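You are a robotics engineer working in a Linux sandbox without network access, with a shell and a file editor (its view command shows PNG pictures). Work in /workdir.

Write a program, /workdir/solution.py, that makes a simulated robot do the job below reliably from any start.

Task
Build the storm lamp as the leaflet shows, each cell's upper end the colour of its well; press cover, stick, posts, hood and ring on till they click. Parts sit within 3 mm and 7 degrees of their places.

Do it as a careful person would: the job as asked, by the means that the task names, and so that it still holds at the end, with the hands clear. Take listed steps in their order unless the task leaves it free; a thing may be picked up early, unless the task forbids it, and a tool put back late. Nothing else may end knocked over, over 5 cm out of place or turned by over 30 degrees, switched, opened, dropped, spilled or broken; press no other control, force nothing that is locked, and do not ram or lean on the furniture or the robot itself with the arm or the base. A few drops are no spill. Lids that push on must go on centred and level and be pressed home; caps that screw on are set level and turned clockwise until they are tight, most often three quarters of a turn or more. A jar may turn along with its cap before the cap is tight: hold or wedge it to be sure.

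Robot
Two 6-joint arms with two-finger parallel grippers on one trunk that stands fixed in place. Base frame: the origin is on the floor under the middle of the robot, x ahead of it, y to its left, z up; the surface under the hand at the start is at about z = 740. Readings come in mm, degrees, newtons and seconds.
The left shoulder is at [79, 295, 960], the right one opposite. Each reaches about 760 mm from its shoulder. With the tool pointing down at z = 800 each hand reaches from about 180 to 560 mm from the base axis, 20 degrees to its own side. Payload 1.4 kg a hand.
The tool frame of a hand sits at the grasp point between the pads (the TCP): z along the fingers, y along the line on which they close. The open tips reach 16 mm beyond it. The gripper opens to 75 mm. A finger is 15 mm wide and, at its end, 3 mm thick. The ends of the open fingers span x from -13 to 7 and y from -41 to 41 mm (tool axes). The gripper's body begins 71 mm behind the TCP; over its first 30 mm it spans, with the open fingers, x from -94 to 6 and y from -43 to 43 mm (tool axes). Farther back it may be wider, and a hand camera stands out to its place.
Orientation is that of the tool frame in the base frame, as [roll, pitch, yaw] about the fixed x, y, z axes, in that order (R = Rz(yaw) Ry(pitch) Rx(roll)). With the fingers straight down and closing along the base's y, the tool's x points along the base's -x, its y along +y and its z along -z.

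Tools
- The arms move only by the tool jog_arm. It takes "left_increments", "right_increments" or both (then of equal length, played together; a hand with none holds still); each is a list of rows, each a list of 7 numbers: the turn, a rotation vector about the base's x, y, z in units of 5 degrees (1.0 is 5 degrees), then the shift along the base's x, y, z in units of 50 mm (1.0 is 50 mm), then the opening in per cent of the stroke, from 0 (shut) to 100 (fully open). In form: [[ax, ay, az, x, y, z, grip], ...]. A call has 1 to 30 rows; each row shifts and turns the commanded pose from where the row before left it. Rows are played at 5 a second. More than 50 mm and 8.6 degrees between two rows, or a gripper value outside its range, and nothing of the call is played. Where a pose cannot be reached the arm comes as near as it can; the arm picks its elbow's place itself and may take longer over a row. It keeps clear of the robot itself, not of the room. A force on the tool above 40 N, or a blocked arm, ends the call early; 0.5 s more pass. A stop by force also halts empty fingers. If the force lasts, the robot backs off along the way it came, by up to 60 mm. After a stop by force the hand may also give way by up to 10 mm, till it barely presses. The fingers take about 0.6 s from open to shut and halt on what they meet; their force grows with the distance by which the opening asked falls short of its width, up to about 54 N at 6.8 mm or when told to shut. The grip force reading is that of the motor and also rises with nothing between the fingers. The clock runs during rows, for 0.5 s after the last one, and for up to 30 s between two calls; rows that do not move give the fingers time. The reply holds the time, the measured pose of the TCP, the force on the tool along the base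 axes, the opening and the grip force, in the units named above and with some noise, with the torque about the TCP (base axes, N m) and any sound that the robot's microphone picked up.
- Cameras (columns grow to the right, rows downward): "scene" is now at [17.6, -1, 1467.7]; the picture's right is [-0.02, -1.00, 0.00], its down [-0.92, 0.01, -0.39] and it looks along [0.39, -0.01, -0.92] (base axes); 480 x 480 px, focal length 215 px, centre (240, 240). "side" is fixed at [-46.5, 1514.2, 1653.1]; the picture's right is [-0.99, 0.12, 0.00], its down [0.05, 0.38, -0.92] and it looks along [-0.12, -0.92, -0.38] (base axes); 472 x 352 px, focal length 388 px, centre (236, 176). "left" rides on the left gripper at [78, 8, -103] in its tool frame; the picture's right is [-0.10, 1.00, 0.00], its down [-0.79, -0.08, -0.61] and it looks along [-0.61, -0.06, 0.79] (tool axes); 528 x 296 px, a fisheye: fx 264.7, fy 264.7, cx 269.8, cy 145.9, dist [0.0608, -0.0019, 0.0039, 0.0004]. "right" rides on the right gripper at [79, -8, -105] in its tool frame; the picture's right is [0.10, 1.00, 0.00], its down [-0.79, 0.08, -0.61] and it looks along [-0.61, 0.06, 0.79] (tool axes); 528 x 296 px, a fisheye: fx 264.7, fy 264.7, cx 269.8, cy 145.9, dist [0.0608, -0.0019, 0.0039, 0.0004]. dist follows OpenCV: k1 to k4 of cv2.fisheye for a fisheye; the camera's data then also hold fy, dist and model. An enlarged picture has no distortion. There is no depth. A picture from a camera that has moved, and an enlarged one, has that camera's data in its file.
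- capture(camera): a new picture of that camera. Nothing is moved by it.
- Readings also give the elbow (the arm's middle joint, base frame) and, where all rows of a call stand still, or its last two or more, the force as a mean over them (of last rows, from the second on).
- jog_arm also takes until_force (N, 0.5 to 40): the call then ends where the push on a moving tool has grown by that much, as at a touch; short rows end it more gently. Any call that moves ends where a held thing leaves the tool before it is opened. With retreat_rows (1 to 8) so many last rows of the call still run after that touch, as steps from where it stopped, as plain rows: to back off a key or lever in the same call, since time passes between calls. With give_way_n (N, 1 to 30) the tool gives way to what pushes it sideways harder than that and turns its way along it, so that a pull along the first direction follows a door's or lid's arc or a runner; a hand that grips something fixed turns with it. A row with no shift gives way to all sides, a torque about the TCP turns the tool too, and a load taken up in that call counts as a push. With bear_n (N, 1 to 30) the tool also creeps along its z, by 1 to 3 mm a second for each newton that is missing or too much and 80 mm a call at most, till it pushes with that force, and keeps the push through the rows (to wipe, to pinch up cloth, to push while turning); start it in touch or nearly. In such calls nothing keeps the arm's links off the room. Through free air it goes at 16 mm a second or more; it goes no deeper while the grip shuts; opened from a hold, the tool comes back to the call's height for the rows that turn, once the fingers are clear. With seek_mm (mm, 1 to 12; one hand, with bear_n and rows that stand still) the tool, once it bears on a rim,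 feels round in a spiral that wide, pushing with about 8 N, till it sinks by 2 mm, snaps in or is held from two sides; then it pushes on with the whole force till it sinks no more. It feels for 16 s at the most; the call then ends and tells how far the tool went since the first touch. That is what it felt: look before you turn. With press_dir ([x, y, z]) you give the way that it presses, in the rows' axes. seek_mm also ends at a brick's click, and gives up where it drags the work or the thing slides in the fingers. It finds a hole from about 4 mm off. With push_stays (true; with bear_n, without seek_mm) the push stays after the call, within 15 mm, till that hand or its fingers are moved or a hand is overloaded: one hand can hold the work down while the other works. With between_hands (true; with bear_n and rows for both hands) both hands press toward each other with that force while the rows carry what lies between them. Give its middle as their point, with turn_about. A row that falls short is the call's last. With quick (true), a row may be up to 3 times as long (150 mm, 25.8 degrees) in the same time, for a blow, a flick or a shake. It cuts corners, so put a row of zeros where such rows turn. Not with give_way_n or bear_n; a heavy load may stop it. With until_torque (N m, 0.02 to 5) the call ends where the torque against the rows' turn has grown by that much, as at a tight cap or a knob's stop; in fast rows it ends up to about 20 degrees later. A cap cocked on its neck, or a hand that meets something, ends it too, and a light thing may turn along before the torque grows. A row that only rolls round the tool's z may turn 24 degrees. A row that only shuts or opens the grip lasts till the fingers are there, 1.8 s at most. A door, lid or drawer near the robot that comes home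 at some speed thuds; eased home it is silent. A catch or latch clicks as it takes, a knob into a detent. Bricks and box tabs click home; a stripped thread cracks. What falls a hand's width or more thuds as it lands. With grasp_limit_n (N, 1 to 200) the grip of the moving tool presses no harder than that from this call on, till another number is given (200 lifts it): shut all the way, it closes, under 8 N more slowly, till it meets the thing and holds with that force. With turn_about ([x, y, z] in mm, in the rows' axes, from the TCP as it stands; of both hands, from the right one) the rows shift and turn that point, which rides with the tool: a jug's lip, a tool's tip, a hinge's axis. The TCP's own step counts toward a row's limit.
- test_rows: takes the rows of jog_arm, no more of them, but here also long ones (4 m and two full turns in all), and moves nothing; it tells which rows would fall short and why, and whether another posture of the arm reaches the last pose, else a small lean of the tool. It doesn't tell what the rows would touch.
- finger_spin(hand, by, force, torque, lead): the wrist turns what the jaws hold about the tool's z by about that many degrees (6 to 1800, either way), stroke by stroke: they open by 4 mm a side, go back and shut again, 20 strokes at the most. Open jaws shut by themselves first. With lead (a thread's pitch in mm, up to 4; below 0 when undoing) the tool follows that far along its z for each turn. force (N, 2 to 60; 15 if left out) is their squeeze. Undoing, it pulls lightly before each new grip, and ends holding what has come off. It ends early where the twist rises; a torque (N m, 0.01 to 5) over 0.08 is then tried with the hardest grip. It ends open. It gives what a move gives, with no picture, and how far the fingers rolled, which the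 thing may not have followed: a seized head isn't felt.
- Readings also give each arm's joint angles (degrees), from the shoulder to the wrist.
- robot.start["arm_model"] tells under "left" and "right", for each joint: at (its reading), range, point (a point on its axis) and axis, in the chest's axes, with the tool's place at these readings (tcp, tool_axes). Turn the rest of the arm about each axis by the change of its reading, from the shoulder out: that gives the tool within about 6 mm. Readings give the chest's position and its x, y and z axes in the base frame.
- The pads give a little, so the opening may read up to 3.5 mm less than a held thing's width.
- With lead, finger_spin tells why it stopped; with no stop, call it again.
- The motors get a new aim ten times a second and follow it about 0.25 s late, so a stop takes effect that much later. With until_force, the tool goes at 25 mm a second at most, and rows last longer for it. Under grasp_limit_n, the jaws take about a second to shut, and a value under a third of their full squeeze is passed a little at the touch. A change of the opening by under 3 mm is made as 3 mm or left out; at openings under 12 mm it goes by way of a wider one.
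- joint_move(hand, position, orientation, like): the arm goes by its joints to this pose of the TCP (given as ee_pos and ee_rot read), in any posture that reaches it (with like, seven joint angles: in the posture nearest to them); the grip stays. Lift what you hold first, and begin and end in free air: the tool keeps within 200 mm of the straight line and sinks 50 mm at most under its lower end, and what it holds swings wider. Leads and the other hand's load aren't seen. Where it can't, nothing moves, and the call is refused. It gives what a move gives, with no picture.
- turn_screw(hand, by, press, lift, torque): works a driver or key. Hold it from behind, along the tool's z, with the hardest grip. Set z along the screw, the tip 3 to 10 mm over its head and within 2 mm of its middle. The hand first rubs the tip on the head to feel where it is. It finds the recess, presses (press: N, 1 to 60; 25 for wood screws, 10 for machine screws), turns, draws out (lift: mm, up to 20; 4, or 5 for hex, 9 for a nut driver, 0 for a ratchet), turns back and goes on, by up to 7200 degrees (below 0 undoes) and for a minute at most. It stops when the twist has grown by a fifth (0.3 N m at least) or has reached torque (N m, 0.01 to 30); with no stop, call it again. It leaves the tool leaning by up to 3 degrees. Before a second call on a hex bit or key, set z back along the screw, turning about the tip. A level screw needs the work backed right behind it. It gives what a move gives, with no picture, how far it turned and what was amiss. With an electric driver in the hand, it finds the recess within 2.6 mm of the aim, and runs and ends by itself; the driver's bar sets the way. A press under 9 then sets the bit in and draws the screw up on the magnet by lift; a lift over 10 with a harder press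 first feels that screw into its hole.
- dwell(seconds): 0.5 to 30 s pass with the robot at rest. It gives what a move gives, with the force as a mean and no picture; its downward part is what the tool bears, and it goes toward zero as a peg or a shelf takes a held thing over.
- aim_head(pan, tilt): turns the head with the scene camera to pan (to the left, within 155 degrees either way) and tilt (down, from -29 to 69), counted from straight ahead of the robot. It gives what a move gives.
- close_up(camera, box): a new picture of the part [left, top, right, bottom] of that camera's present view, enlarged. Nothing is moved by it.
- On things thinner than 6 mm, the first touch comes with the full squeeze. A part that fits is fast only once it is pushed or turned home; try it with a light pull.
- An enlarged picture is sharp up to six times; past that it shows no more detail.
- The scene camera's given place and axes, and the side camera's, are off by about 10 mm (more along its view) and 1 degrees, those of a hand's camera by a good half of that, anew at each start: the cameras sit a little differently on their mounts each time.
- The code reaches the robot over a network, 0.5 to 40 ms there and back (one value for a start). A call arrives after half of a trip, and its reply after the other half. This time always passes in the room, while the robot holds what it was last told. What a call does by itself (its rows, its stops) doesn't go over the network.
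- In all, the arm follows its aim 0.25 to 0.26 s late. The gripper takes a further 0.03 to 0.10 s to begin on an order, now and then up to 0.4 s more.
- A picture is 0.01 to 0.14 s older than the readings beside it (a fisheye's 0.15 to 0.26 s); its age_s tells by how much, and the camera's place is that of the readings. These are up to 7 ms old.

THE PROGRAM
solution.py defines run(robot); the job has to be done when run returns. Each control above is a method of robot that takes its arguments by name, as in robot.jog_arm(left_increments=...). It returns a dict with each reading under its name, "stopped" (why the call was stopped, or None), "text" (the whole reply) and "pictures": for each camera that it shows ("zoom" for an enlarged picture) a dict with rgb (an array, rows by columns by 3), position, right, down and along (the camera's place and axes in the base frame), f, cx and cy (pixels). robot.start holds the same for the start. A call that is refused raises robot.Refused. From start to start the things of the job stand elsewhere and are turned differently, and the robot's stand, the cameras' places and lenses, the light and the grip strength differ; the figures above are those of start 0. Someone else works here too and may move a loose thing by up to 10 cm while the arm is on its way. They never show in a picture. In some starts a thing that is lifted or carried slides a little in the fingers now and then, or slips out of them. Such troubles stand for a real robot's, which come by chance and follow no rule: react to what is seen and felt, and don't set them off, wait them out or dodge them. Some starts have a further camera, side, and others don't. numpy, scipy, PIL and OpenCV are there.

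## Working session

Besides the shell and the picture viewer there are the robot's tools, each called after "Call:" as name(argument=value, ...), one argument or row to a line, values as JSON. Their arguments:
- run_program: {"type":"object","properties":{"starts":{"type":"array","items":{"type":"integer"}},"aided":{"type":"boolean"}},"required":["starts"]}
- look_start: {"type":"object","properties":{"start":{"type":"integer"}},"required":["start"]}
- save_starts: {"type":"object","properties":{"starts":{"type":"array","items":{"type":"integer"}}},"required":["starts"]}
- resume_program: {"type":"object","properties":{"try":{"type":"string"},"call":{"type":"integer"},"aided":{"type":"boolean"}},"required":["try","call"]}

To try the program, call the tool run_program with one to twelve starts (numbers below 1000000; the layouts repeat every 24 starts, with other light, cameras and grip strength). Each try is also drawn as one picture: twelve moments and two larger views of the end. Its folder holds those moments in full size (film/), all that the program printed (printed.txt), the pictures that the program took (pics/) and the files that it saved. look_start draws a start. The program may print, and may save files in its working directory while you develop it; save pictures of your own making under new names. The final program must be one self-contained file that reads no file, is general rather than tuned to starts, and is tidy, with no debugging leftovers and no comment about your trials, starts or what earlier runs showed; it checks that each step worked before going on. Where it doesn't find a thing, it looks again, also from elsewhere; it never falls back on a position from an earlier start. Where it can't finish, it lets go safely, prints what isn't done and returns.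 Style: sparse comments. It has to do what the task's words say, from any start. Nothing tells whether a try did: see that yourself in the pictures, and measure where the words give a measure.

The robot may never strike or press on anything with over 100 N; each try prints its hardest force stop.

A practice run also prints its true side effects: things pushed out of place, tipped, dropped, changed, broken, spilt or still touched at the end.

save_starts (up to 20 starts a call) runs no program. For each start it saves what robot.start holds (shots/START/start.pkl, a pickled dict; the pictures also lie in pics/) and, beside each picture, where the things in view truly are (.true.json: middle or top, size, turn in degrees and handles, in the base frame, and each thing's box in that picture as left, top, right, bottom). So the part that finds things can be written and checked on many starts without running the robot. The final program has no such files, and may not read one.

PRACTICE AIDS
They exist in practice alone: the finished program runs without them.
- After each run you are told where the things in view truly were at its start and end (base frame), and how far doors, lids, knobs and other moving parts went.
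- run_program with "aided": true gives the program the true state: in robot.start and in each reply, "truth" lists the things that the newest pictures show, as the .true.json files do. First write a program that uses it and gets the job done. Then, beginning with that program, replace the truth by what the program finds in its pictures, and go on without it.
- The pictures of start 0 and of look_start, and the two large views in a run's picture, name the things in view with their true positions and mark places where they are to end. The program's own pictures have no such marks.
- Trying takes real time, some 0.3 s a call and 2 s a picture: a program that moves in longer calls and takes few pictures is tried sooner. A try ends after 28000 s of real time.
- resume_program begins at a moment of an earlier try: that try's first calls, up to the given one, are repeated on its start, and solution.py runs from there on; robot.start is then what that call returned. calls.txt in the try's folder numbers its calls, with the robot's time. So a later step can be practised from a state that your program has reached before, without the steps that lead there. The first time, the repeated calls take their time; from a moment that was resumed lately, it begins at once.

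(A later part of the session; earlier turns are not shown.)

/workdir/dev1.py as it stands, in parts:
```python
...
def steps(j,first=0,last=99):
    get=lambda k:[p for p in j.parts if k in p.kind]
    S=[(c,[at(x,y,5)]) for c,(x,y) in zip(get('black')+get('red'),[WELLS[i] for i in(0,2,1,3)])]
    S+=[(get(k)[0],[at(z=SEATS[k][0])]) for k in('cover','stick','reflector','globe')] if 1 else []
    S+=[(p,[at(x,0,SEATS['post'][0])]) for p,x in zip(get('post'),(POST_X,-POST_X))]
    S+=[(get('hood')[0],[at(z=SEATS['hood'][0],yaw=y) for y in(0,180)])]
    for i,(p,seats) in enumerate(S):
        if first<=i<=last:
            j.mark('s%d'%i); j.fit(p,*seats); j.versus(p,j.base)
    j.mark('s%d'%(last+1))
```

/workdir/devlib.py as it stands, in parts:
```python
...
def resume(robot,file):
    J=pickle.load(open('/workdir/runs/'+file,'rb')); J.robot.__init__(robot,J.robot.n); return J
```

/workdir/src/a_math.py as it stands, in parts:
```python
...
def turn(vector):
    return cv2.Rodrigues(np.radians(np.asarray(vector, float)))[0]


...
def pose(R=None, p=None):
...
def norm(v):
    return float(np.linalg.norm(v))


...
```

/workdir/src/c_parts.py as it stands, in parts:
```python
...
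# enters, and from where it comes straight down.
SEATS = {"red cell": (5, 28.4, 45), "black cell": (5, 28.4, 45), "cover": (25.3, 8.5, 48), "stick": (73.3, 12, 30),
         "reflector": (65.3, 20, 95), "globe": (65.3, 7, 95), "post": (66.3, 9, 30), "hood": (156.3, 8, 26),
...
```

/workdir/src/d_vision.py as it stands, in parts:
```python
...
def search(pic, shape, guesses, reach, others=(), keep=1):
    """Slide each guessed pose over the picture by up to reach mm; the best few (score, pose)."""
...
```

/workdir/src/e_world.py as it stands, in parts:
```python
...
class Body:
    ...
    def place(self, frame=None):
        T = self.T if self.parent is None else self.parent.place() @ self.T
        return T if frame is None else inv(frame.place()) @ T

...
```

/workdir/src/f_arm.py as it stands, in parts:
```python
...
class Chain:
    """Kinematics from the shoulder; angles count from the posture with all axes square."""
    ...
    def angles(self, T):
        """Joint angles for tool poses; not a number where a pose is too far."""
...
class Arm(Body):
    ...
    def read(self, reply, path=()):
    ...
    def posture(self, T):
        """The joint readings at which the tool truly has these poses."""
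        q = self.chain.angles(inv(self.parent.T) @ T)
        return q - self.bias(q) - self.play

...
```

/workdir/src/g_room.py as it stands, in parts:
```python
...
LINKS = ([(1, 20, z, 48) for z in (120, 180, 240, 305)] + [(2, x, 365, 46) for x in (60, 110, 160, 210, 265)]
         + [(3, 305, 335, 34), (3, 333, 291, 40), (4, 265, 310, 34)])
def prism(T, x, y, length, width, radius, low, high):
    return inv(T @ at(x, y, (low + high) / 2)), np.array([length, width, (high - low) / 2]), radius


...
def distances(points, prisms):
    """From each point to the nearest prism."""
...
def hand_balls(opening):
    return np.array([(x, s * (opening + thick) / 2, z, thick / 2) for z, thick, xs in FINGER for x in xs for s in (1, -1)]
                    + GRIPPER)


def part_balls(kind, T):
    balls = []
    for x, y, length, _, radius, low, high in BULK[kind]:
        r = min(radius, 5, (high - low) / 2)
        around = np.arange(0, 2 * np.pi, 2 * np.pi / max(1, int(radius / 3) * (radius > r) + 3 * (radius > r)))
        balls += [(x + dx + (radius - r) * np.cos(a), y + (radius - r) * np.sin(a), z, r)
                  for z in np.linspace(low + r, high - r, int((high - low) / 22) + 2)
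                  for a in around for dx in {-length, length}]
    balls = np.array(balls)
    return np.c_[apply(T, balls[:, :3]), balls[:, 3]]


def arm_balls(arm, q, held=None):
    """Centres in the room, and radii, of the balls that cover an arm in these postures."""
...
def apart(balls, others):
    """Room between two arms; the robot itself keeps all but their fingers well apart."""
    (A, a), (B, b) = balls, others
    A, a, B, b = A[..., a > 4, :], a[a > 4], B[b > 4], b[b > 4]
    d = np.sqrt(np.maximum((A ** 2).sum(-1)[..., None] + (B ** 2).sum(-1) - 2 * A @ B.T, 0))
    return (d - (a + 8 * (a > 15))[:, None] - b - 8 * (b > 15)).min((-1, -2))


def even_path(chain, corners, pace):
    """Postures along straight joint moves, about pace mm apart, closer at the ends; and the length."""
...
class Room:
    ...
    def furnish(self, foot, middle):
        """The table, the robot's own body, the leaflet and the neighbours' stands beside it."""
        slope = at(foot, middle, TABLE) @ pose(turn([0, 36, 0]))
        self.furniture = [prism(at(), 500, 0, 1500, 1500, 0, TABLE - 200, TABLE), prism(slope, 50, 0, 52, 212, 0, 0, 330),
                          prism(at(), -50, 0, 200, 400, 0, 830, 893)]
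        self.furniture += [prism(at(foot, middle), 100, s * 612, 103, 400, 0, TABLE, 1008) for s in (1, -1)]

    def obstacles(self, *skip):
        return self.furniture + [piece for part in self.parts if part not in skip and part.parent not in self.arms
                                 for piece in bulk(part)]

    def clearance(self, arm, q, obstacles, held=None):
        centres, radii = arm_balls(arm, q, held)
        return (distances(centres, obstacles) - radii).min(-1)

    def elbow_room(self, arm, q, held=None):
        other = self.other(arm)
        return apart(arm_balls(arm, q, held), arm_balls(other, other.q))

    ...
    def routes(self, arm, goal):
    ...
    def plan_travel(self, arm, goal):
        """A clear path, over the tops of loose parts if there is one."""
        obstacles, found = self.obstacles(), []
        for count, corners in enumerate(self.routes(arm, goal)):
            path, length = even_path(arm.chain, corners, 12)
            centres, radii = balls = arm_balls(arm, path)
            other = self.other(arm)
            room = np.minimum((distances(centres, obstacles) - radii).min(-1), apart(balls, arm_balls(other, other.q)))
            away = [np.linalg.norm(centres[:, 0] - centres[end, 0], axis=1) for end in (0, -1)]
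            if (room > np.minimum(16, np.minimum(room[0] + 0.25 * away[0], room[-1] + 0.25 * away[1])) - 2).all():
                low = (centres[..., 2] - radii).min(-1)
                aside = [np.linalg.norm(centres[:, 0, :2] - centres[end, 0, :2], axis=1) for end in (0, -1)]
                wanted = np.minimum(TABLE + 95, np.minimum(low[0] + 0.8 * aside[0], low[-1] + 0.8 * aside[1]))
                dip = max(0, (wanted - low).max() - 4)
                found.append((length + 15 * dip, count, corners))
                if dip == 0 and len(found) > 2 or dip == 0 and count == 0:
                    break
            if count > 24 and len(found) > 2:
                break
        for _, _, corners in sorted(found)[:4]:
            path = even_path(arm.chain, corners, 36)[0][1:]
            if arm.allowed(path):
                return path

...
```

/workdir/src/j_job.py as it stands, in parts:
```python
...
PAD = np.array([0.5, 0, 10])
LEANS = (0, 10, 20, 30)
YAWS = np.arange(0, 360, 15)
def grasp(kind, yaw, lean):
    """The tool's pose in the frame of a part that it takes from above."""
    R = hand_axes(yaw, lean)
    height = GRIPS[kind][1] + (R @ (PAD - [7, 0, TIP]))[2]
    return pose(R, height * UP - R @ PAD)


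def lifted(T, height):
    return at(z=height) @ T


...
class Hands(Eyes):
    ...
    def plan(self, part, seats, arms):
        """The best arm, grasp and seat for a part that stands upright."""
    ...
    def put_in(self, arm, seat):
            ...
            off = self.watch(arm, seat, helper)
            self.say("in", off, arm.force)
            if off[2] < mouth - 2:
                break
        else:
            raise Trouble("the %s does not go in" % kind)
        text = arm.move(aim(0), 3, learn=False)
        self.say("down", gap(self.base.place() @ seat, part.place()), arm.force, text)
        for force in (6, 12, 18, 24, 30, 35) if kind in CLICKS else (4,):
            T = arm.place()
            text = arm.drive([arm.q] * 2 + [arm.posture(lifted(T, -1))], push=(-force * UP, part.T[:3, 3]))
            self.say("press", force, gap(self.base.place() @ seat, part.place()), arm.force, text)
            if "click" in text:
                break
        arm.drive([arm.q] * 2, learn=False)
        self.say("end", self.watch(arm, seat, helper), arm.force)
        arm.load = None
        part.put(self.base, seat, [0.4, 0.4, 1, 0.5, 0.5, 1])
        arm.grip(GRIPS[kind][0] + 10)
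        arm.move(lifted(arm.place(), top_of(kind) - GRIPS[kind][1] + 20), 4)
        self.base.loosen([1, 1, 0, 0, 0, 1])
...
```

Call:
run_program(
  starts=[0],
)

```text
start 0: the program ran to its end; ended at 9 s after 222 calls; force stops 0; side effects: none; picture: runs/018_start0/film.png
truly, at the start (base frame, mm): lamp base middle [274.0, 5.0, 757.0], turned 101.0 degrees; lamp cell middle [433.0, -7.0, 765.0], turned -90.0 degrees; lamp cell middle [361.0, 38.0, 765.0], turned 112.0 degrees; lamp cell middle [215.0, 120.0, 770.0], turned 90.0 degrees; lamp cell middle [280.0, 120.0, 770.0], turned 90.0 degrees; reflector middle [318.0, -307.0, 753.0], turned 77.0 degrees; clear globe middle [406.0, -291.0, 784.0], turned -83.0 degrees; cell cover middle [221.0, -185.0, 770.0], turned -137.0 degrees; light stick middle [415.0, 200.0, 781.0], turned -90.0 degrees; guard post middle [350.0, 200.0, 798.0], turned -90.0 degrees; guard post middle [350.0, 120.0, 798.0], turned -90.0 degrees; lamp hood middle [391.0, -139.0, 756.0], turned -43.0 degrees; carrying ring middle [230.0, 290.0, 748.0], turned 51.0 degrees; lamp parts board middle [315.0, 160.0, 749.0], turned -90.0 degrees; cross divider middle [314.0, 485.0, 782.0], turned -90.0 degrees; cross divider middle [262.0, 485.0, 782.0], turned -90.0 degrees
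truly, at the end (base frame, mm): lamp base middle [274.0, 5.0, 757.0], turned 101.0 degrees; lamp cell middle [433.0, -7.0, 765.0], turned -90.0 degrees; lamp cell middle [361.0, 38.0, 765.0], turned 112.0 degrees; lamp cell middle [215.0, 120.0, 770.0], turned 90.0 degrees; lamp cell middle [280.0, 120.0, 770.0], turned 90.0 degrees; reflector middle [318.0, -307.0, 753.0], turned 77.0 degrees; clear globe middle [406.0, -291.0, 784.0], turned -83.0 degrees; cell cover middle [221.0, -185.0, 770.0], turned -137.0 degrees; light stick middle [415.0, 200.0, 781.0], turned -90.0 degrees; guard post middle [350.0, 200.0, 798.0], turned -90.0 degrees; guard post middle [350.0, 120.0, 798.0], turned -90.0 degrees; lamp hood middle [391.0, -139.0, 756.0], turned -43.0 degrees; carrying ring middle [230.0, 290.0, 748.0], turned 51.0 degrees; short mould wall middle [370.0, 485.0, 771.0], turned -90.0 degrees; cross divider middle [314.0, 485.0, 782.0], turned -90.0 degrees; short mould wall middle [428.0, 485.0, 771.0], turned -90.0 degrees
```

```bash
cd /workdir; cat > t2.py <<'E'
from lib import *
import re
out=pickle.load(open('body.pkl','rb'))
rows=[]
for q,T,c,r,d,t in out:
    k=d.argmin()
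    m=re.search(r'row (\d): ([^;]*); short by ([\d.]+) mm and ([\d.]+)',t)
    rows.append((d.min(),k,c[k].round(),r[k],T[:3,3].round(),q.round(),m.groups() if m else 'ok'))
for x in sorted(rows,key=lambda x:x[0]):
    if x[-1]!='ok' or x[0]<22: print('%.0f'%x[0],*x[1:])
E
python t2.py | cut -c1-200
```

```text
Traceback (most recent call last):
  File "/workdir/t2.py", line 3, in <module>
    out=pickle.load(open('body.pkl','rb'))
                    ~~~~^^^^^^^^^^^^^^^^^
FileNotFoundError: [Errno 2] No such file or directory: 'body.pkl'
```

```bash
cd /workdir; sed -i "s#open('body.pkl'#open('runs/018_start0/body.pkl'#" t2.py; python t2.py | cut -c1-170
```

```text
-5 52 [ 167. -387.  897.] 22.0 [ 202. -400.  815.] [-46. -14.  67. -60.  25.  74.] ('2', "the arm would meet the robot's body", '15.0', '0.0')
-5 61 [173. -70. 893.] 28.0 [239. -11. 782.] [ 56.  36.  14. -51.  -0. -17.] ok
-5 37 [156. -12. 895.] 11.0 [186.  26. 851.] [  66.   22.   17.  -37.   -8. -105.] ('2', "the arm would meet the robot's body", '12.0', '0.0')
-4 61 [174.  29. 852.] 28.0 [203. 136. 762.] [ 72.  51.  -9. -55.   0.   0.] ('2', "the arm would meet the robot's body", '29.0', '0.0')
-4 61 [ 174. -188.  880.] 28.0 [ 230. -285.  793.] [  5.  -7.  67. -67. -13. -63.] ok
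-4 61 [  71. -144.  917.] 28.0 [ 183. -162.  838.] [ 50. -14.  60. -55. -15. -59.] ok
-4 25 [ 151. -318.  895.] 6.0 [ 193. -319.  880.] [ -2. -31.  59. -31. -20. -81.] ok
-3 42 [160.  63. 889.] 13.0 [208.  68. 832.] [ 68.  28.  14. -59.   3.  11.] ('2', "the arm would meet the robot's body", '10.0', '0.0')
-3 61 [ 175. -297.  873.] 28.0 [ 266. -387.  813.] [-19. -10.  67. -82. -11. -23.] ok
-2 61 [ 133. -411.  917.] 28.0 [ 232. -443.  821.] [-38.   2.  51. -62.   4.  21.] ok
-2 36 [ 153. -300.  902.] 11.0 [ 199. -311.  859.] [ -5. -28.  62. -39.  15.  73.] ('2', "the arm would meet the robot's body", '8.0', '0.0')
-2 61 [176. -58. 875.] 28.0 [216.  54. 795.] [ 66.  30.  20. -69.   1.   2.] ('2', "the arm would meet the robot's body", '17.0', '0.0')
-2 31 [ 156. -311.  891.] 8.0 [ 172. -267.  865.] [ 27. -54.  71. -39. -15. -33.] ('2', "the arm would meet the robot's body", '99.0', '0.0')
-1 48 [ 162. -128.  852.] 13.0 [ 245. -156.  786.] [ 46.  11.  52. -63.   4.  81.] ('2', "the arm would meet the robot's body", '23.0', '0.0')
1 42 [ 160. -398.  902.] 13.0 [ 199. -437.  848.] [-57. -13.  57. -50.  28.  79.] ok
1 61 [179. -90. 893.] 28.0 [237.   5. 803.] [ 60.  26.  24. -63.  -1.  -3.] ok
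1 61 [ 156. -143.  922.] 28.0 [253. -60. 860.] [ 53.   1.  43. -70.  -6. -12.] ok
2 61 [  84. -430.  849.] 28.0 [ 202. -408.  779.] [-43.  -5.  72. -80.  18.  52.] ('2', "the arm would meet the robot's body", '47.0', '0.0')
2 18 [152. 141. 899.] 4.25 [173. 110. 895.] [ 79.  25.   5. -49. -21. -45.] ok
2 12 [ 155. -351.  890.] 3.0 [ 193. -357.  893.] [-20. -27.  54. -25.  12.  99.] ok
2 36 [ 162. -241.  899.] 11.0 [ 199. -271.  856.] [ 11. -31.  65. -48.   8.  30.] ok
3 21 [ 156. -364.  897.] 4.25 [ 196. -364.  887.] [-19. -28.  56. -32. -19. -79.] ok
3 61 [ 181. -333.  886.] 28.0 [ 287. -382.  806.] [-20.   2.  56. -76.  -1.  -4.] ok
3 61 [ 181. -103.  882.] 28.0 [280. -62. 789.] [ 47.  24.  31. -66.  -5. -25.] ok
3 61 [ 164. -276.  921.] 28.0 [ 277. -212.  865.] [ 21. -20.  60. -69.   4.   7.] ok
4 61 [182. -70. 873.] 28.0 [271. -57. 764.] [ 45.  33.  24. -60.  -2. -38.] ok
4 61 [182. -34. 887.] 28.0 [252.  35. 785.] [ 59.  40.   6. -52.  -2. -16.] ok
4 61 [182.  63. 888.] 28.0 [291.  11. 818.] [ 57.  32.  11. -46. -23. -82.] ok
5 18 [159. 100. 893.] 4.25 [171.  63. 887.] [ 69.  30.  -3. -30.  -3. -50.] ok
5 40 [ 166. -240.  892.] 11.0 [ 223. -266.  840.] [ 16. -15.  60. -45.  10.  90.] ok
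5 61 [183. -13. 869.] 28.0 [275. -41. 767.] [ 46.  32.  25. -60.  -6. -64.] ok
5 18 [159.  46. 895.] 4.25 [197.  44. 889.] [ 69.  29.  -2. -32.   1.  12.] ok
6 61 [ 184. -299.  888.] 28.0 [ 286. -225.  823.] [ 16.  -8.  61. -78.   8.  17.] ok
6 61 [ 127. -141.  927.] 28.0 [ 224. -213.  858.] [ 34. -18.  57. -47. -21. -69.] ok
7 61 [ 184. -409.  889.] 28.0 [ 260. -326.  805.] [ -8.  -3.  60. -67.  13.  54.] ok
7 61 [ 153. -316.  928.] 28.0 [ 223. -386.  826.] [-30.  -4.  56. -58.  -2. -14.] ok
7 61 [184. -21. 900.] 28.0 [259.  45. 800.] [ 59.  39.   3. -49.  -3. -19.] ok
7 22 [ 158. -327.  901.] 4.25 [ 203. -337.  892.] [ -4. -29.  55. -25.   5. 109.] ('2', "the arm would meet the robot's body", '6.0', '0.0')
8 43 [ 171. -359.  885.] 13.0 [ 219. -353.  825.] [-24. -11.  61. -54.  -6. -55.] ok
8 61 [ 83. -60. 929.] 28.0 [203. -94. 869.] [ 63.  -2.  42. -45. -26. -78.] ok
8 61 [  98. -307.  929.] 28.0 [ 183. -325.  818.] [-11. -10.  64. -54.   0.   0.] ('2', "the arm would meet the robot's body", '47.0', '0.0')
9 61 [187. -35. 877.] 28.0 [ 269. -127.  812.] [ 46.  13.  40. -52. -25. -94.] ok
9 61 [187.  60. 856.] 28.0 [257. -29. 776.] [  56.   31.   24.  -50.  -17. -108.] ok
10 13 [ 144. -413.  892.] 3.0 [ 182. -410.  896.] [-40. -28.  54. -39. -11. -40.] ok
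10 61 [186.  94. 905.] 28.0 [286.  96. 807.] [ 58.  49. -17. -37.  -7. -58.] ok
11 61 [ 117. -331.  932.] 28.0 [ 188. -382.  821.] [-33.  -4.  58. -54.  -0.  -1.] ('2', "the arm would meet the robot's body", '21.0', '0.0')
11 61 [180. -48. 918.] 28.0 [ 236. -122.  813.] [ 38.   8.  47. -55.  -4. -91.] ok
11 42 [174.  21. 899.] 13.0 [200. -18. 840.] [ 61.  25.  17. -43.  -0. -20.] ok
12 42 [175.  60. 860.] 13.0 [223.  58. 802.] [ 65.  32.  15. -63.   2.   8.] ('2', "the arm would meet the robot's body", '8.0', '0.0')
13 10 [ 165. -197.  895.] 2.25 [ 204. -190.  898.] [ 27. -19.  49. -31.  25.  87.] ok
13 61 [ 110. -438.  909.] 28.0 [ 216. -463.  821.] [-46.  -1.  53. -64.   8.  33.] ok
13 61 [180. -84. 921.] 28.0 [ 255. -172.  841.] [ 36.  -0.  47. -48. -18. -85.] ok
14 61 [  95. -410.  934.] 28.0 [ 198. -425.  840.] [-40. -10.  57. -55.   6.  32.] ok
14 61 [ 123. -152.  935.] 28.0 [ 218. -224.  861.] [ 31. -21.  58. -45. -19. -67.] ok
14 61 [ 169. -132.  930.] 28.0 [ 294. -102.  873.] [ 44.  -1.  42. -66. -14. -28.] ok
14 61 [ 151. -190.  935.] 28.0 [ 276. -197.  870.] [ 30. -13.  53. -60. -13. -30.] ok
15 61 [ 134. -195.  936.] 28.0 [ 250. -193.  856.] [ 31. -11.  53. -58.  -9. -29.] ok
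15 61 [ 191. -122.  905.] 28.0 [ 257. -201.  809.] [ 23.   3.  53. -59.  -9. -73.] ok
15 61 [ 192. -411.  867.] 28.0 [ 313. -438.  801.] [-30.   8.  52. -84.   8.  17.] ok
15 47 [ 178. -395.  890.] 13.0 [ 229. -340.  831.] [-26.  -8.  58. -51.  -0. -65.] ok
15 18 [168.  27. 901.] 4.25 [207.  30. 894.] [ 67.  23.   5. -36.   3.  21.] ok
16 61 [166.  -5. 934.] 28.0 [262.  81. 875.] [ 64.  24.  10. -60. -11. -21.] ok
17 13 [170. -18. 892.] 3.0 [181.  23. 895.] [ 65.  19.  12. -31.  -6. -83.] ok
17 61 [ 195. -215.  892.] 28.0 [ 243. -301.  789.] [ -7.   2.  61. -67.  -5. -53.] ok
17 30 [ 173. -175.  903.] 8.0 [ 193. -214.  875.] [ 33. -29.  59. -46.  -4. -12.] ('2', "the arm would meet the robot's body", '44.0', '0.0')
17 48 [180. -77. 856.] 13.0 [259. -97. 783.] [ 48.  19.  40. -61.  10.  80.] ('2', "the arm would meet the robot's body", '7.0', '0.0')
18 18 [ 172. -397.  896.] 4.25 [ 181. -439.  889.] [-45. -16.  48. -37.   8.  57.] ok
19 42 [181.  27. 821.] 13.0 [228.  40. 764.] [ 63.  33.  25. -75.   7.  21.] ok
19 61 [196.  61. 900.] 28.0 [263. 161. 824.] [ 67.  49. -20. -49.  -4. -12.] ok
19 61 [ 197. -264.  875.] 28.0 [ 280. -182.  793.] [ 28.   7.  55. -78.   5.  15.] ok
19 61 [197. -19. 889.] 28.0 [269.  34. 780.] [ 56.  45.  -2. -45.  -1. -22.] ok
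19 48 [ 182. -109.  830.] 13.0 [ 255. -162.  769.] [ 44.  18.  49. -67.   1.  67.] ok
20 61 [160. 129. 939.] 28.0 [246.  66. 850.] [ 62.  35.  -3. -30. -12. -99.] ok
20 61 [ 196. -289.  906.] 28.0 [ 313. -250.  837.] [ 10.  -4.  54. -73.   3.   7.] ok
20 24 [174. -15. 904.] 6.0 [213. -24. 890.] [ 61.  -1.  38. -63.   1.   3.] ok
20 61 [183. 158. 928.] 28.0 [266.  75. 856.] [  63.   42.  -15.  -20.  -20. -109.] ok
21 42 [ 183. -404.  851.] 13.0 [ 233. -409.  793.] [-36.   5.  56. -55.  19. 107.] ok
21 61 [ 186. -234.  926.] 28.0 [ 278. -181.  832.] [ 29.   4.  45. -61.  -0.  -0.] ok
21 16 [ 173. -232.  900.] 3.0 [ 214. -240.  899.] [ 23. -23.  50. -30.  13.  75.] ok
22 25 [ 174. -178.  907.] 6.0 [ 180. -132.  891.] [ 58. -16.  48. -42. -17. -60.] ok
22 61 [ 130. -284.  943.] 28.0 [ 252. -247.  883.] [ 15. -30.  60. -57.   0.   1.] ('2', "the arm would meet the robot's body", '22.0', '0.0')
24 24 [ 176. -137.  907.] 6.0 [ 197. -172.  894.] [ 48. -33.  59. -51. -12. -25.] ('2', "the arm would meet the robot's body", '33.0', '0.0')
26 36 [ 185. -215.  903.] 11.0 [ 198. -260.  859.] [ 17. -14.  55. -43.   0.   3.] ('2', "the arm would meet the robot's body", '27.0', '0.0')
36 61 [ 127. -305.  957.] 28.0 [ 225. -288.  857.] [  5. -15.  55. -48.   1.   5.] ('2', "the arm would meet the robot's body", '16.0', '0.0')
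44 61 [ 101. -325.  965.] 28.0 [ 222. -322.  894.] [ -9. -35.  59. -45.   4.  10.] ('2', "the arm would meet the robot's body", '34.0', '0.0')
```

```bash
cd /workdir; cat > t2.py <<'E'
from lib import *
import re
out=pickle.load(open('runs/018_start0/body.pkl','rb'))
rows=[]
for q,T,c,r,d,t in out:
    m=re.search(r'row (\d): ([^;]*); short by ([\d.]+) mm and ([\d.]+)',t)
    n=len(c)-len(LINKS)
    col=[prism(at(),60,-300,0,0,0,893,1030)]
    dc=(distances(c[:n],col)-r[:n]); 
    nocam=np.r_[d[:61],d[64:]]
    up=np.linalg.norm(c[:n,None]-c[None,n:n+4],axis=2)-r[:n,None]
    rows.append((dc.min(),dc.argmin(),nocam.min(),d[61:64].min(),up.min(),m.group(3) if m else 'ok'))
for x in sorted(rows,key=lambda x:x[0]):
    if x[-1]!='ok' or x[0]<85 or x[2]<20: print('col %.0f (%d) plate %.0f cam %.0f upper %.0f'%x[:5],x[5])
E
python t2.py | cut -c1-170
```

```text
col 11 (61) plate 17 cam 8 upper 84 47.0
col 20 (61) plate 61 cam 44 upper 63 34.0
col 24 (61) plate 17 cam 36 upper 70 44.0
col 25 (61) plate -2 cam 2 upper 83 99.0
col 26 (61) plate 26 cam 47 upper 57 27.0
col 37 (61) plate 15 cam 11 upper 89 21.0
col 39 (61) plate 56 cam 36 upper 74 16.0
col 44 (61) plate 69 cam 22 upper 95 22.0
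col 46 (61) plate 2 cam 18 upper 94 ok
col 54 (61) plate 24 cam 30 upper 98 33.0
col 66 (48) plate 7 cam 105 upper 103 6.0
col 66 (61) plate 31 cam 7 upper 108 ok
col 71 (43) plate -4 cam 42 upper 117 ok
col 77 (42) plate -2 cam 25 upper 121 8.0
col 79 (61) plate 10 cam 57 upper 100 ok
col 79 (61) plate 75 cam 3 upper 131 ok
col 81 (44) plate 2 cam 85 upper 113 ok
col 84 (61) plate 97 cam 67 upper 80 ok
col 86 (43) plate 3 cam 69 upper 125 ok
col 104 (44) plate 5 cam 85 upper 135 ok
col 109 (42) plate -5 cam 28 upper 136 15.0
col 111 (61) plate 6 cam 2 upper 145 47.0
col 112 (43) plate 8 cam 34 upper 145 ok
col 114 (43) plate 15 cam 69 upper 148 ok
col 116 (42) plate 13 cam 101 upper 141 ok
col 125 (43) plate 3 cam -4 upper 149 ok
col 127 (42) plate 18 cam 81 upper 143 ok
col 127 (42) plate 1 cam 60 upper 149 ok
col 166 (59) plate 12 cam 15 upper 230 8.0
col 166 (59) plate 19 cam 97 upper 198 ok
col 166 (59) plate -1 cam -4 upper 262 29.0
col 166 (59) plate 19 cam 44 upper 250 ok
col 166 (59) plate 5 cam -2 upper 230 17.0
col 166 (59) plate 11 cam 29 upper 171 ok
col 166 (59) plate -5 cam 26 upper 246 12.0
col 166 (59) plate 2 cam 30 upper 271 ok
col 166 (59) plate 15 cam 86 upper 187 ok
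col 166 (59) plate 17 cam 73 upper 244 ok
col 166 (59) plate 5 cam 71 upper 232 ok
col 166 (59) plate -3 cam 16 upper 224 10.0
col 166 (59) plate 17 cam 120 upper 220 7.0
col 166 (59) plate 5 cam 79 upper 181 ok
col 166 (59) plate -1 cam 98 upper 185 23.0
```

```bash
cd /workdir; python - <<'E'
s=open('src/g_room.py').read()
s=s.replace("prism(at(), -50, 0, 200, 400, 0, 830, 893)]","prism(at(), -50, 0, 212, 410, 0, 820, 903)]")
s=s.replace('''    def clearance(self, arm, q, obstacles, held=None):
        centres, radii = arm_balls(arm, q, held)
        return (distances(centres, obstacles) - radii).min(-1)
''','''    def clearance(self, arm, q, obstacles, held=None):
        centres, radii = arm_balls(arm, q, held)
        column = [prism(arm.parent.T, 0, 0, 0, 0, 56, 0, 120)]
        hand = distances(centres[..., :-len(LINKS), :], column) - radii[:-len(LINKS)]
        return np.minimum((distances(centres, obstacles) - radii).min(-1), hand.min(-1))
''')
s=s.replace('''            centres, radii = balls = arm_balls(arm, path)
            other = self.other(arm)
            room = np.minimum((distances(centres, obstacles) - radii).min(-1), apart(balls, arm_balls(other, other.q)))
''','''            centres, radii = arm_balls(arm, path)
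            room = np.minimum(self.clearance(arm, path, obstacles), self.elbow_room(arm, path))
''')
open('src/g_room.py','w').write(s)
E
python - <<'E'
import sys; sys.path.insert(0,'/workdir')
from lib import *
st=pickle.load(open('/workdir/shots/0/start.pkl','rb'))
print(Chain(st,'left').shoulder[:3,3])
E
cat > solution.py <<'E'
import sys; sys.path.insert(0,'/workdir')
from dev1 import *
def run(robot):
    j=resume(robot,'016_start0/ck_s0_12.pkl'); j.furnish(477,2)
    steps(j,0,4)
E
```

```text
[ 60.  299.9 919.2]
```

Call:
resume_program(
  try="016_start0",
  call=12,
  aided=true,
)

```text
start 0: the program crashed; ended at 24 s after 4 calls; force stops 0; side effects: none; picture: runs/019_start0/film.png
truly, at the start (base frame, mm): lamp base middle [274.0, 5.0, 757.0], turned 101.0 degrees; lamp cell middle [433.0, -7.0, 765.0], turned -90.0 degrees; lamp cell middle [361.0, 38.0, 765.0], turned 112.0 degrees; lamp cell middle [215.0, 120.0, 770.0], turned 90.0 degrees; lamp cell middle [280.0, 120.0, 770.0], turned 90.0 degrees; reflector middle [318.0, -307.0, 753.0], turned 77.0 degrees; clear globe middle [406.0, -291.0, 784.0], turned -83.0 degrees; cell cover middle [221.0, -185.0, 770.0], turned -137.0 degrees; light stick middle [415.0, 200.0, 781.0], turned -90.0 degrees; guard post middle [350.0, 200.0, 798.0], turned -90.0 degrees; guard post middle [350.0, 120.0, 798.0], turned -90.0 degrees; lamp hood middle [391.0, -139.0, 756.0], turned -43.0 degrees; carrying ring middle [230.0, 290.0, 748.0], turned 51.0 degrees; lamp parts board middle [315.0, 160.0, 749.0], turned -90.0 degrees; cross divider middle [314.0, 485.0, 782.0], turned -90.0 degrees; cross divider middle [262.0, 485.0, 782.0], turned -90.0 degrees
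truly, at the end (base frame, mm): lamp base middle [274.0, 5.0, 757.0], turned 101.0 degrees; lamp cell middle [433.0, -7.0, 765.0], turned -90.0 degrees; lamp cell middle [361.0, 38.0, 765.0], turned 112.0 degrees; lamp cell middle [215.0, 120.0, 770.0], turned 90.0 degrees; lamp cell middle [280.0, 120.0, 770.0], turned 90.0 degrees; reflector middle [318.0, -307.0, 753.0], turned 77.0 degrees; clear globe middle [406.0, -291.0, 784.0], turned -83.0 degrees; cell cover middle [221.0, -185.0, 770.0], turned -137.0 degrees; light stick middle [415.0, 200.0, 781.0], turned -90.0 degrees; guard post middle [350.0, 200.0, 798.0], turned -90.0 degrees; guard post middle [350.0, 120.0, 798.0], turned -90.0 degrees; lamp hood middle [391.0, -139.0, 756.0], turned -43.0 degrees; carrying ring middle [230.0, 290.0, 748.0], turned 51.0 degrees; skimming bowl leaflet middle [576.0, -435.0, 873.0], turned 90.0 degrees; short mould wall middle [370.0, 485.0, 771.0], turned -90.0 degrees; short mould wall middle [428.0, 485.0, 771.0], turned -90.0 degrees
Traceback (most recent call last):
  File "solution.py", line 5, in run
    steps(j,0,4)
    ~~~~~^^^^^^^
  File "/workdir/dev1.py", line 24, in steps
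    j.mark('s%d'%i); j.fit(p,*seats); j.versus(p,j.base)
                     ~~~~~^^^^^^^^^^
  File "/tmp/_lamp_1000.py", line 1302, in fit
    self.pick(arm, part, G)
    ~~~~~~~~~^^^^^^^^^^^^^^
  File "/tmp/_lamp_1000.py", line 1203, in pick
    self.travel(arm, hover, arm.posture(part.place() @ G))
    ~~~~~~~~~~~^^^^^^^^^^^^^^^^^^^^^^^^^^^^^^^^^^^^^^^^^^^
  File "/tmp/_lamp_1000.py", line 1019, in travel
    raise Trouble("no clear way for the %s arm" % arm.side)
lib.Trouble: no clear way for the left arm
```

```bash
cd /workdir; cat runs/019_start0/log.txt | cut -c1-300; cat > mock.py <<'E'
# kinematic stand-in for the robot: planning tests without pictures
from devlib import *
class Mock:
    Refused=RuntimeError
    def __init__(s,start,job=None):
        s.start=pickle.load(open('/workdir/shots/%d/start.pkl'%start,'rb')); s.job=job; s.n=0; s.t=0; s.cmd={}; s.w={'left':75,'right':75}
        s.chain={k:Chain(s.start,k) for k in s.w}; s.want=None
        for k in s.w: s.cmd[k]=pose(Rotation.from_euler('xyz',s.start[k+'_ee_rot'],degrees=True).as_matrix(),s.start[k+'_ee_pos'])
    def test_rows(s,**k): s.n+=1; return {'text':'every row is in reach'}
    def jog_arm(s,**kw):
        s.n+=1; r={'text':'click','stopped':None}
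        for k in s.w:
            rows=kw.get(k+'_increments',[]); s.t+=len(rows)*.2
            for row in rows:
                T=s.cmd[k]; s.cmd[k]=pose(turn(np.array(row[:3])*5)@T[:3,:3],T[:3,3]+np.array(row[3:6])*50)
                s.w[k]=row[6]*.75 if row[6] else s.want
            c=s.chain[k]; q=c.angles(inv(c.shoulder)@s.cmd[k]); T=s.cmd[k]
            j=np.zeros(7); j[JOINTS]=q*c.signs+SQUARE
            r.update({k+'_ee_pos':T[:3,3],k+'_ee_rot':Rotation.from_matrix(T[:3,:3]).as_euler('xyz',degrees=True),k+'_width':s.w[k],k+'_contact_force':[0,0,0],k+'_joint angles':j})
        return r
E
cat > t3.py <<'E'
from mock import *
from dev1 import *
m=Mock(0); j=resume(m,'016_start0/ck_s0_12.pkl'); j.furnish(477,2)
c=[p for p in j.parts if 'black' in p.kind][0]
arm,G,seat=j.plan(c,[at(*WELLS[0],5)],j.arms)
print(arm.side,arm.q,j.other(arm).q)
h=arm.posture(lifted(c.place()@G,40)); print(h,j.clearance(arm,h,j.obstacles()),j.elbow_room(arm,h),j.clearance(arm,arm.q,j.obstacles()),j.elbow_room(arm,arm.q))
for corners in itertools.islice(j.routes(arm,h),12):
    path,l=even_path(arm.chain,corners,12)
    print(l,j.clearance(arm,path,j.obstacles()).round()[::3],j.elbow_room(arm,path).min())
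E
python t3.py
```

```text
12 ===== s0 t=0
12 plan black cell 1.83
    13 TEST left hand would fall short: row 22 (row 22: the arm would meet the robot's body; short by 4.0 mm and 1.0 degrees; no clear posture reaches the last pose from here; it does with the tool turned by [0.0, 15.0, -3.0] degrees about the base axes)
    16 TEST left hand would fall short: row 22 (row 22: the arm would meet the robot's body; short by 4.0 mm and 1.0 degrees; no clear posture reaches the last pose from here; it does with the tool turned by [0.0, 15.0, -3.0] degrees about the base axes)
left [  9.92   0.39  -8.4  -19.99   0.41   0.2 ] [ 44.58   9.5   43.59 -80.31  17.79  29.8 ]
[-50.31   2.84  45.7  -55.48  -7.39 -39.54] -10.194421124034648 23.984602638526496 87.63088171087634 296.20684478454586
414.6817527364603 [88. 88. 88. 86. 78. 68. 61. 54. 49. 70. 51. 42. 40. 20.  5. -5.] 23.984602638526496
442.1993252132294 [ 88.  88.  88.  88.  84.  77.  72.  70.  68.  88.  73.  54.  23.   0.  -6.  -7. -10.] 23.984602638526496
476.7853101010577 [ 88.  88.  88.  88.  88.  85.  82.  82.  85.  87.  87.  51.  20.   7.   2.  -4.  -5. -10. -10.] 23.984602638526496
523.27194771848 [88. 88. 88. 88. 88. 88. 88. 88. 72. 61. 56. 55. 78. 64. 47. 40. 34. 18.  5. -5.] 22.779789025346318
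526.0412334142561 [ 88.  88.  88.  88.  88.  88.  88.  87.  87.  87.  87.  66.  36.  17.  13.   8.   2.  -3.  -7. -10.] 22.914028132127598
541.4536920816258 [88. 88. 88. 88. 87. 87. 87. 87. 88. 73. 64. 64. 74. 81. 61. 43. 43. 27. 12.  1. -8.] 23.500658248234615
546.8307374610807 [ 88.  88.  88.  88.  88.  88.  88.  88.  84.  75.  72.  73.  88.  84.  68.  39.  14.  -1.  -6.  -8. -10.] 23.984602638526496
562.2402523090816 [ 88.  88.  88.  88.  87.  87.  87.  87.  87.  85.  79.  81.  87.  87.  74.  47.  21.   1.  -6.  -6. -10. -10.] 23.984602638526496
571.4058766689624 [ 88.  88.  88.  88.  88.  88.  88.  88.  88.  86.  86.  88.  88.  85.  49.  18.   7.   2.  -3.  -5.  -9. -10.] 23.984602638526496
583.8846576669492 [ 88.  88.  88.  88.  87.  87.  87.  87.  87.  87.  87.  87.  87.  87.  67.  35.  10.   5.   2.  -5.  -5. -10. -10.] 23.984602638526496
592.3686970646022 [ 88.  88.  88.  88.  88.  88.  88.  88.  87.  87.  87.  87.  87.  69.  44.  26.  19.  13.   7.  -0.  -3.  -8. -10.] 20.071054564861967
607.862660893758 [ 88.  88.  88.  88.  88.  88.  88.  88.  88.  88.  88.  88.  87.  87.  54.  26.  15.  12.   6.   1.  -4.  -7. -10.] 22.90393628631945
```

```bash
cd /workdir; python - <<'E'
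s=open('src/g_room.py').read()
s=s.replace("prism(at(), -50, 0, 212, 410, 0, 820, 903)]","prism(at(), -50, 0, 200, 400, 0, 830, 893)]")
s=s.replace('''        centres, radii = arm_balls(arm, q, held)
        column = [prism(arm.parent.T, 0, 0, 0, 0, 56, 0, 120)]
        hand = distances(centres[..., :-len(LINKS), :], column) - radii[:-len(LINKS)]
        return np.minimum((distances(centres, obstacles) - radii).min(-1), hand.min(-1))
''','''        """Room to the obstacles, and to the margin that the robot keeps between an open hand and its own body."""
        centres, radii = arm_balls(arm, q, held)
        room = (distances(centres, obstacles) - radii).min(-1)
        centres, radii = arm_balls(arm, q, OPEN_HAND)
        body = [prism(arm.parent.T, 0, 0, 0, 0, 56, 0, 120), prism(at(), -50, 0, 200, 400, 0, 830, 893)]
        return np.minimum(room, (distances(centres, body) - radii)[..., :len(OPEN_HAND)].min(-1))
''')
s=s.replace('''def part_balls(kind, T):''','''OPEN_HAND = np.array([ball + [0, 0, 0, 12 * (ball[0] < 10)] for ball in hand_balls(STROKE) if ball[3] > 4])


def part_balls(kind, T):''')
open('src/g_room.py','w').write(s)
s=open('src/j_job.py').read()
s=s.replace("LEANS = (0, 10, 20, 30)","LEANS = (10, 0, 20, -10, 30, -20, 40, -30)")
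s=s.replace("height = GRIPS[kind][1] + (R @ (PAD - [7, 0, TIP]))[2]","height = GRIPS[kind][1] + max((R @ (PAD - [x, 0, TIP]))[2] for x in (7, -4.7))")
open('src/j_job.py','w').write(s)
E
python t3.py | head -3
```

```text
left [  9.92   0.39  -8.4  -19.99   0.41   0.2 ] [ 44.58   9.5   43.59 -80.31  17.79  29.8 ]
[-47.43  21.86  26.05 -36.93  -1.6    1.92] 17.43905646536888 -11.977432655997234 97.63088171087634 296.20684478454586
416.6449383018114 [98. 95. 89. 82. 76. 70. 61. 45. 28. 39. 48. 47. 47. 43. 39. 27. 17.] -11.977432655997234
```

Call:
resume_program(
  try="016_start0",
  call=12,
  aided=true,
)

```text
start 0: the program ran to its end; ended at 343 s after 235 calls; force stops 1, the hardest at 42 N; side effects: none; picture: runs/020_start0/film.png
truly, at the start (base frame, mm): lamp base middle [274.0, 5.0, 757.0], turned 101.0 degrees; lamp cell middle [433.0, -7.0, 765.0], turned -90.0 degrees; lamp cell middle [361.0, 38.0, 765.0], turned 112.0 degrees; lamp cell middle [215.0, 120.0, 770.0], turned 90.0 degrees; lamp cell middle [280.0, 120.0, 770.0], turned 90.0 degrees; reflector middle [318.0, -307.0, 753.0], turned 77.0 degrees; clear globe middle [406.0, -291.0, 784.0], turned -83.0 degrees; cell cover middle [221.0, -185.0, 770.0], turned -137.0 degrees; light stick middle [415.0, 200.0, 781.0], turned -90.0 degrees; guard post middle [350.0, 200.0, 798.0], turned -90.0 degrees; guard post middle [350.0, 120.0, 798.0], turned -90.0 degrees; lamp hood middle [391.0, -139.0, 756.0], turned -43.0 degrees; carrying ring middle [230.0, 290.0, 748.0], turned 51.0 degrees; lamp parts board middle [315.0, 160.0, 749.0], turned -90.0 degrees; cross divider middle [314.0, 485.0, 782.0], turned -90.0 degrees; cross divider middle [262.0,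 485.0, 782.0], turned -90.0 degrees
truly, at the end (base frame, mm): lamp base middle [274.0, 7.0, 757.0], turned 99.0 degrees; lamp cell middle [257.0, -14.0, 771.0], turned -170.0 degrees; lamp cell middle [287.0, 28.0, 771.0], turned 112.0 degrees; lamp cell middle [252.0, 21.0, 771.0], turned 82.0 degrees; lamp cell middle [294.0, -9.0, 771.0], turned 83.0 degrees; reflector middle [318.0, -307.0, 753.0], turned 77.0 degrees; clear globe middle [406.0, -291.0, 784.0], turned -83.0 degrees; cell cover middle [273.0, 7.0, 796.0], turned 99.0 degrees; light stick middle [415.0, 200.0, 781.0], turned -90.0 degrees; guard post middle [350.0, 200.0, 798.0], turned -90.0 degrees; guard post middle [350.0, 120.0, 798.0], turned -90.0 degrees; lamp hood middle [391.0, -139.0, 756.0], turned -43.0 degrees; carrying ring middle [230.0, 290.0, 748.0], turned 51.0 degrees; lamp parts board middle [315.0, 160.0, 749.0], turned -90.0 degrees; storm lamp leaflet middle [574.0, 2.0, 873.0], turned -90.0 degrees; skimming bowl leaflet middle [576.0, -435.0, 873.0], turned 90.0 degrees
```

```bash
cd /workdir; grep -v '^   ' runs/020_start0/log.txt | cut -c1-260
```

```text
12 ===== s0 t=0
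12 plan black cell 0.81
23 width 24.40
32 high [ 0.2 -4.3 42.9 -0.4  0.4  0.3]
37 over [ 3.3  2.4 31.1  0.4 -0.4  0.2]
41 over [ 1.1  0.6 31.2  0.   0.1  0.3]
44 over [-0.1 -0.3 30.8 -0.2  0.3  0.5]
47 in [ 0.5  0.2 22.5  0.3 -0.2  0.1] [-1.7  3.1  1.3]
48 down [-0.7 -0.7  0.1 -0.2 -0.  -0. ] [ 1.2 -0.   2.8] 
49 press 4 [-1.2 -1.1 -0.9 -0.2  0.1 -0. ] [-1.2  2.3  6.9] 
52 end [-0.7 -0.2 -0.3 -0.1 -0.1 -0.1] [-1.4  1.4 -0.5]
55 left at [-0.3 -0.1 -0.2  0.2 -0.4  0. ]
55 TRUE black cell [252.  19. 746.] 84.00 est-true [ 1.2 -3.9 -1.2]
55 TRUE base [273.    4.8 740. ] 101.00 est-true [ 1.2 -4.9  0.1]
55 ===== s1 t=6
55 plan black cell 0.01
68 width 24.20
77 high [-3.5  1.7 43.6  0.5  0.5 -0.6]
82 over [-0.8 -0.5 32.4  0.  -0.1 -0.4]
87 over [ 0.2 -0.6 31.7  0.2 -0.3 -0.4]
91 over [ 0.2 -0.1 30.5  0.4 -0.3 -0.8]
94 in [-0.7  0.1 23.9  0.2  0.1 -0.6] [0.6 0.1 2. ]
95 down [-1.1  1.   0.8  0.3  0.2 -0.2] [0.7 0.2 4.2] 
96 press 4 [-1.3  1.3  0.   0.3  0.3 -0.3] [1.4 1.2 7.2] 
99 end [-0.8  0.5  0.1  0.3  0.3 -0.1] [1.9 2.1 0.9]
102 left at [-0.   0.  -0.5  0.1  0.   0. ]
102 TRUE black cell [295. -11. 746.] 84.00 est-true [-2.3 -7.  -1.4]
102 TRUE base [273.    4.8 740. ] 101.00 est-true [-1.3 -7.2  0.2]
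102 ===== s2 t=12
102 plan red cell 0.62
115 width 24.20
124 high [ 0.2 -3.1 43.7 -1.   0.1  1.4]
128 over [ 0.3  2.2 32.2  0.1 -0.  -0.6]
133 over [ 0.1 -0.1 31.4 -0.5  0.2  2.6]
136 in [ 0.7 -1.1 25.7 -0.5  0.2  0.5] [ 0.2 -1.   7. ]
137 down [ 0.7 -1.   0.2 -0.2  0.   0.2] [-0.5 -0.4  2.1] 
138 press 4 [ 1.  -1.7 -2.2 -0.3 -0.   0.3] [ 0.7 -1.7  7.2] 
141 end [ 1.1  0.5 -1.8 -0.2  0.1  0.6] [-0.3  0.   1.3]
144 left at [ 0.3 -0.2 -0.7  0.1  0.4  0. ]
144 TRUE red cell [257. -14. 746.] -170.00 est-true [-0.2 -4.7 -1.5]
144 TRUE base [273.    6.8 740. ] 99.00 est-true [-0.  -4.9  0.2]
144 ===== s3 t=19
144 plan red cell 0.01
158 width 24.20
167 high [-1.6  1.1 40.4  1.8  1.3  0.4]
175 over [-1.1  1.5 28.6  0.4  0.2  0. ]
180 over [-0.1 -0.4 35.2 -0.5 -0.3 -0. ]
184 over [ 0.1  0.2 31.  -0.2 -0.3 -0.5]
187 in [ 0.2 -0.1 24.4 -1.5 -1.  -0.1] [0.6 0.3 2.1]
188 down [ 0.8 -0.3  1.7 -0.2 -0.2  0. ] [-3.4 -6.2  0.6] 
189 press 4 [ 0.5  0.2 -0.1 -0.2 -0.2  0.1] [1.1 1.5 6. ] 
192 end [ 0.6  0.  -0.6 -0.2 -0.2 -0. ] [ 0.8  0.7 -0.1]
195 left at [ 0.2  0.1 -1.2  0.1  0.3  0. ]
195 TRUE red cell [287.  28. 746.] 112.00 est-true [ 0.5 -3.5 -2. ]
195 TRUE base [273.    6.8 740. ] 100.00 est-true [-1.1 -3.4  0.2]
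195 ===== s4 t=26
195 plan cover 5.83
213 width 22.90
220 high [-4.3  4.1 46.3  0.3  0.4  0.2]
224 over [-2.6  0.9 10.6 -0.2  0.3 -0.3]
230 over [ 0.   0.8 11.3 -0.4 -0.3 -0.2]
233 over [-0.1  0.  11.8 -0.6 -0.3 -0.3]
235 in [-0.3  0.1  3.2 -0.  -0.1 -0.3] [-0.7 -0.7  2. ]
236 down [-0.4 -0.1  1.5 -0.1 -0.1 -0.3] [-0.5 -0.5  4.3] 
237 press 6 [-1.1 -0.4  0.6 -0.1 -0.  -0.3] [-0.7  0.6  8.2] 
238 press 12 [-1.5 -0.6 -0.  -0.1  0.1 -0.3] [-0.7  0.7 14.6] 
239 press 18 [-1.4 -0.6 -1.6 -0.1  0.  -0.3] [-1.8  2.2 20.8] heard: snap
240 press 24 [-0.9 -0.3 -2.8 -0.1 -0.1 -0.3] [ 0.1 -1.2 27.6] 
241 press 30 [ 1.4  0.6 -7.1  0.2 -0.7 -0.3] [ 0.4 -0.2 32.3] 
242 press 35 [-0.7 -0.5 -1.2 -0.1 -0.2 -0.3] [-1.1  0.8 38.5] stopped in row 6 (left hand): the force on the tool passed its limit at 42 N (the readings are from after the 
244 end [ 0.2 -0.2  0.1 -0.  -0.4 -0.3] [-3.9  5.8  0.5]
247 left at [ 0.1 -0.   0.9 -0.1 -0.1 -0.1]
247 TRUE cover [273.   7. 766.] 99.00 est-true [-0.8 -2.4  0.5]
247 TRUE base [273.    6.8 740. ] 99.00 est-true [-0.9 -2.3  0.2]
247 ===== s5 t=32
```

View /workdir/runs/020_start0/film.png

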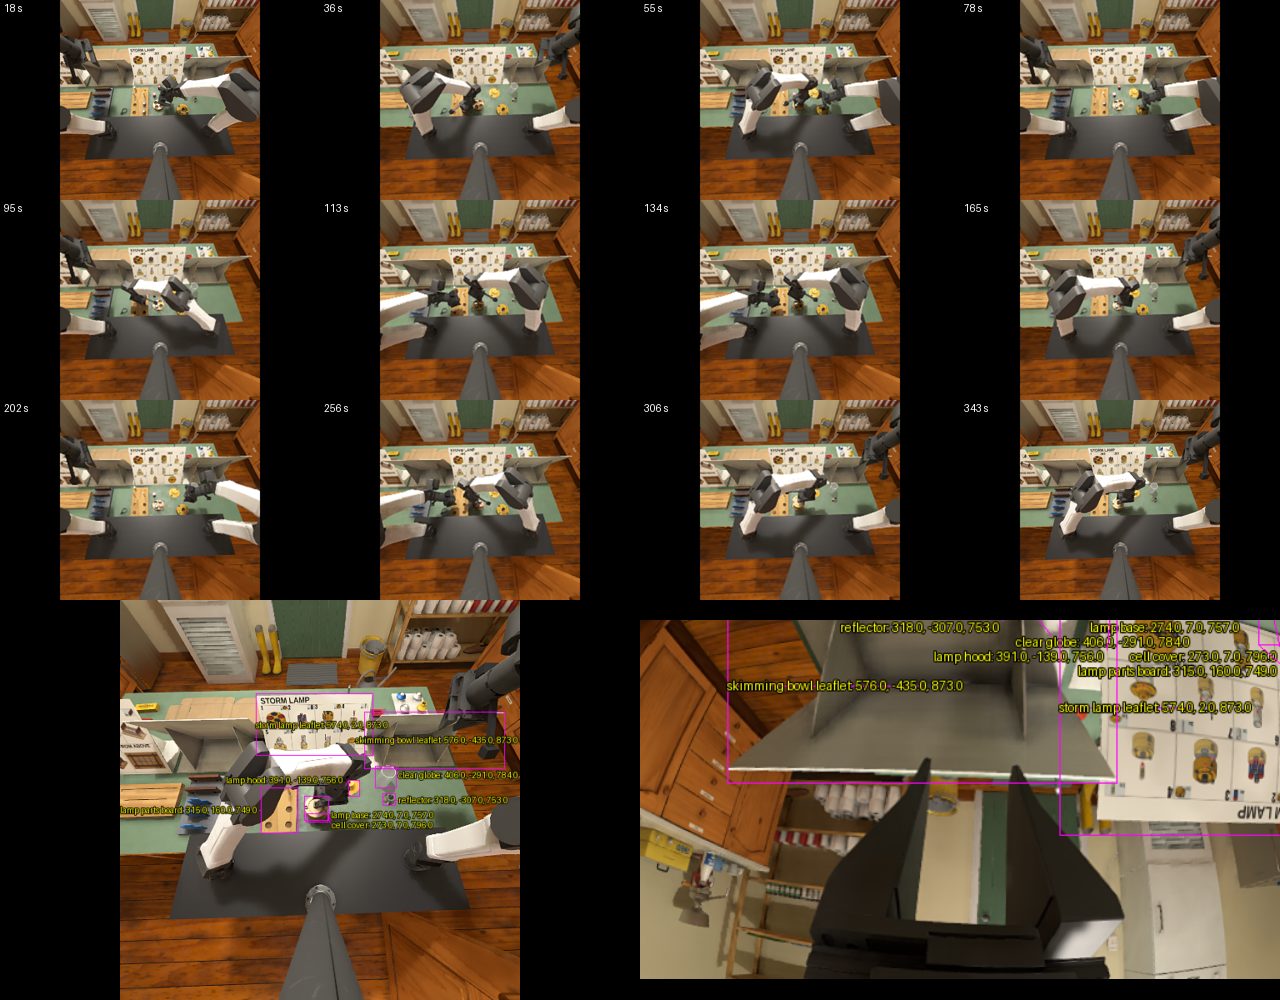

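```bash
cd /workdir; python - <<'E'
s=open('src/c_parts.py').read()
s=s.replace('"red cell": (5, 28.4, 45), "black cell": (5, 28.4, 45), "cover": (25.3, 8.5, 48)','"red cell": (6, 27.5, 45), "black cell": (6, 27.5, 45), "cover": (26, 8, 48)')
s=s.replace('(73.3,','(74,').replace('(65.3,','(66,').replace('(66.3,','(67,').replace('(156.3,','(157,').replace('(176.3,','(177,')
open('src/c_parts.py','w').write(s)
s=open('src/j_job.py').read()
s=s.replace('if "click" in text','if "snap" in text').replace("(6, 12, 18, 24, 30, 35)","(6, 12, 18, 24, 30)")
open('src/j_job.py','w').write(s)
E
sed -i 's/at(x,y,5)/at(x,y,6)/' dev1.py
ls runs/020_start0/*.pkl; tail -3 runs/020_start0/calls.txt
cat > solution.py <<'E'
import sys; sys.path.insert(0,'/workdir')
from dev1 import *
def run(robot):
    j=resume(robot,'020_start0/ck_s5_247.pkl')
    steps(j,5,10)
E
```

```text
runs/020_start0/ck_s0_12.pkl
runs/020_start0/ck_s1_55.pkl
runs/020_start0/ck_s2_102.pkl
runs/020_start0/ck_s3_144.pkl
runs/020_start0/ck_s4_195.pkl
runs/020_start0/ck_s5_247.pkl
245 340.4 s jog_arm
246 343.4 s jog_arm
247 343.4 s close_up
```

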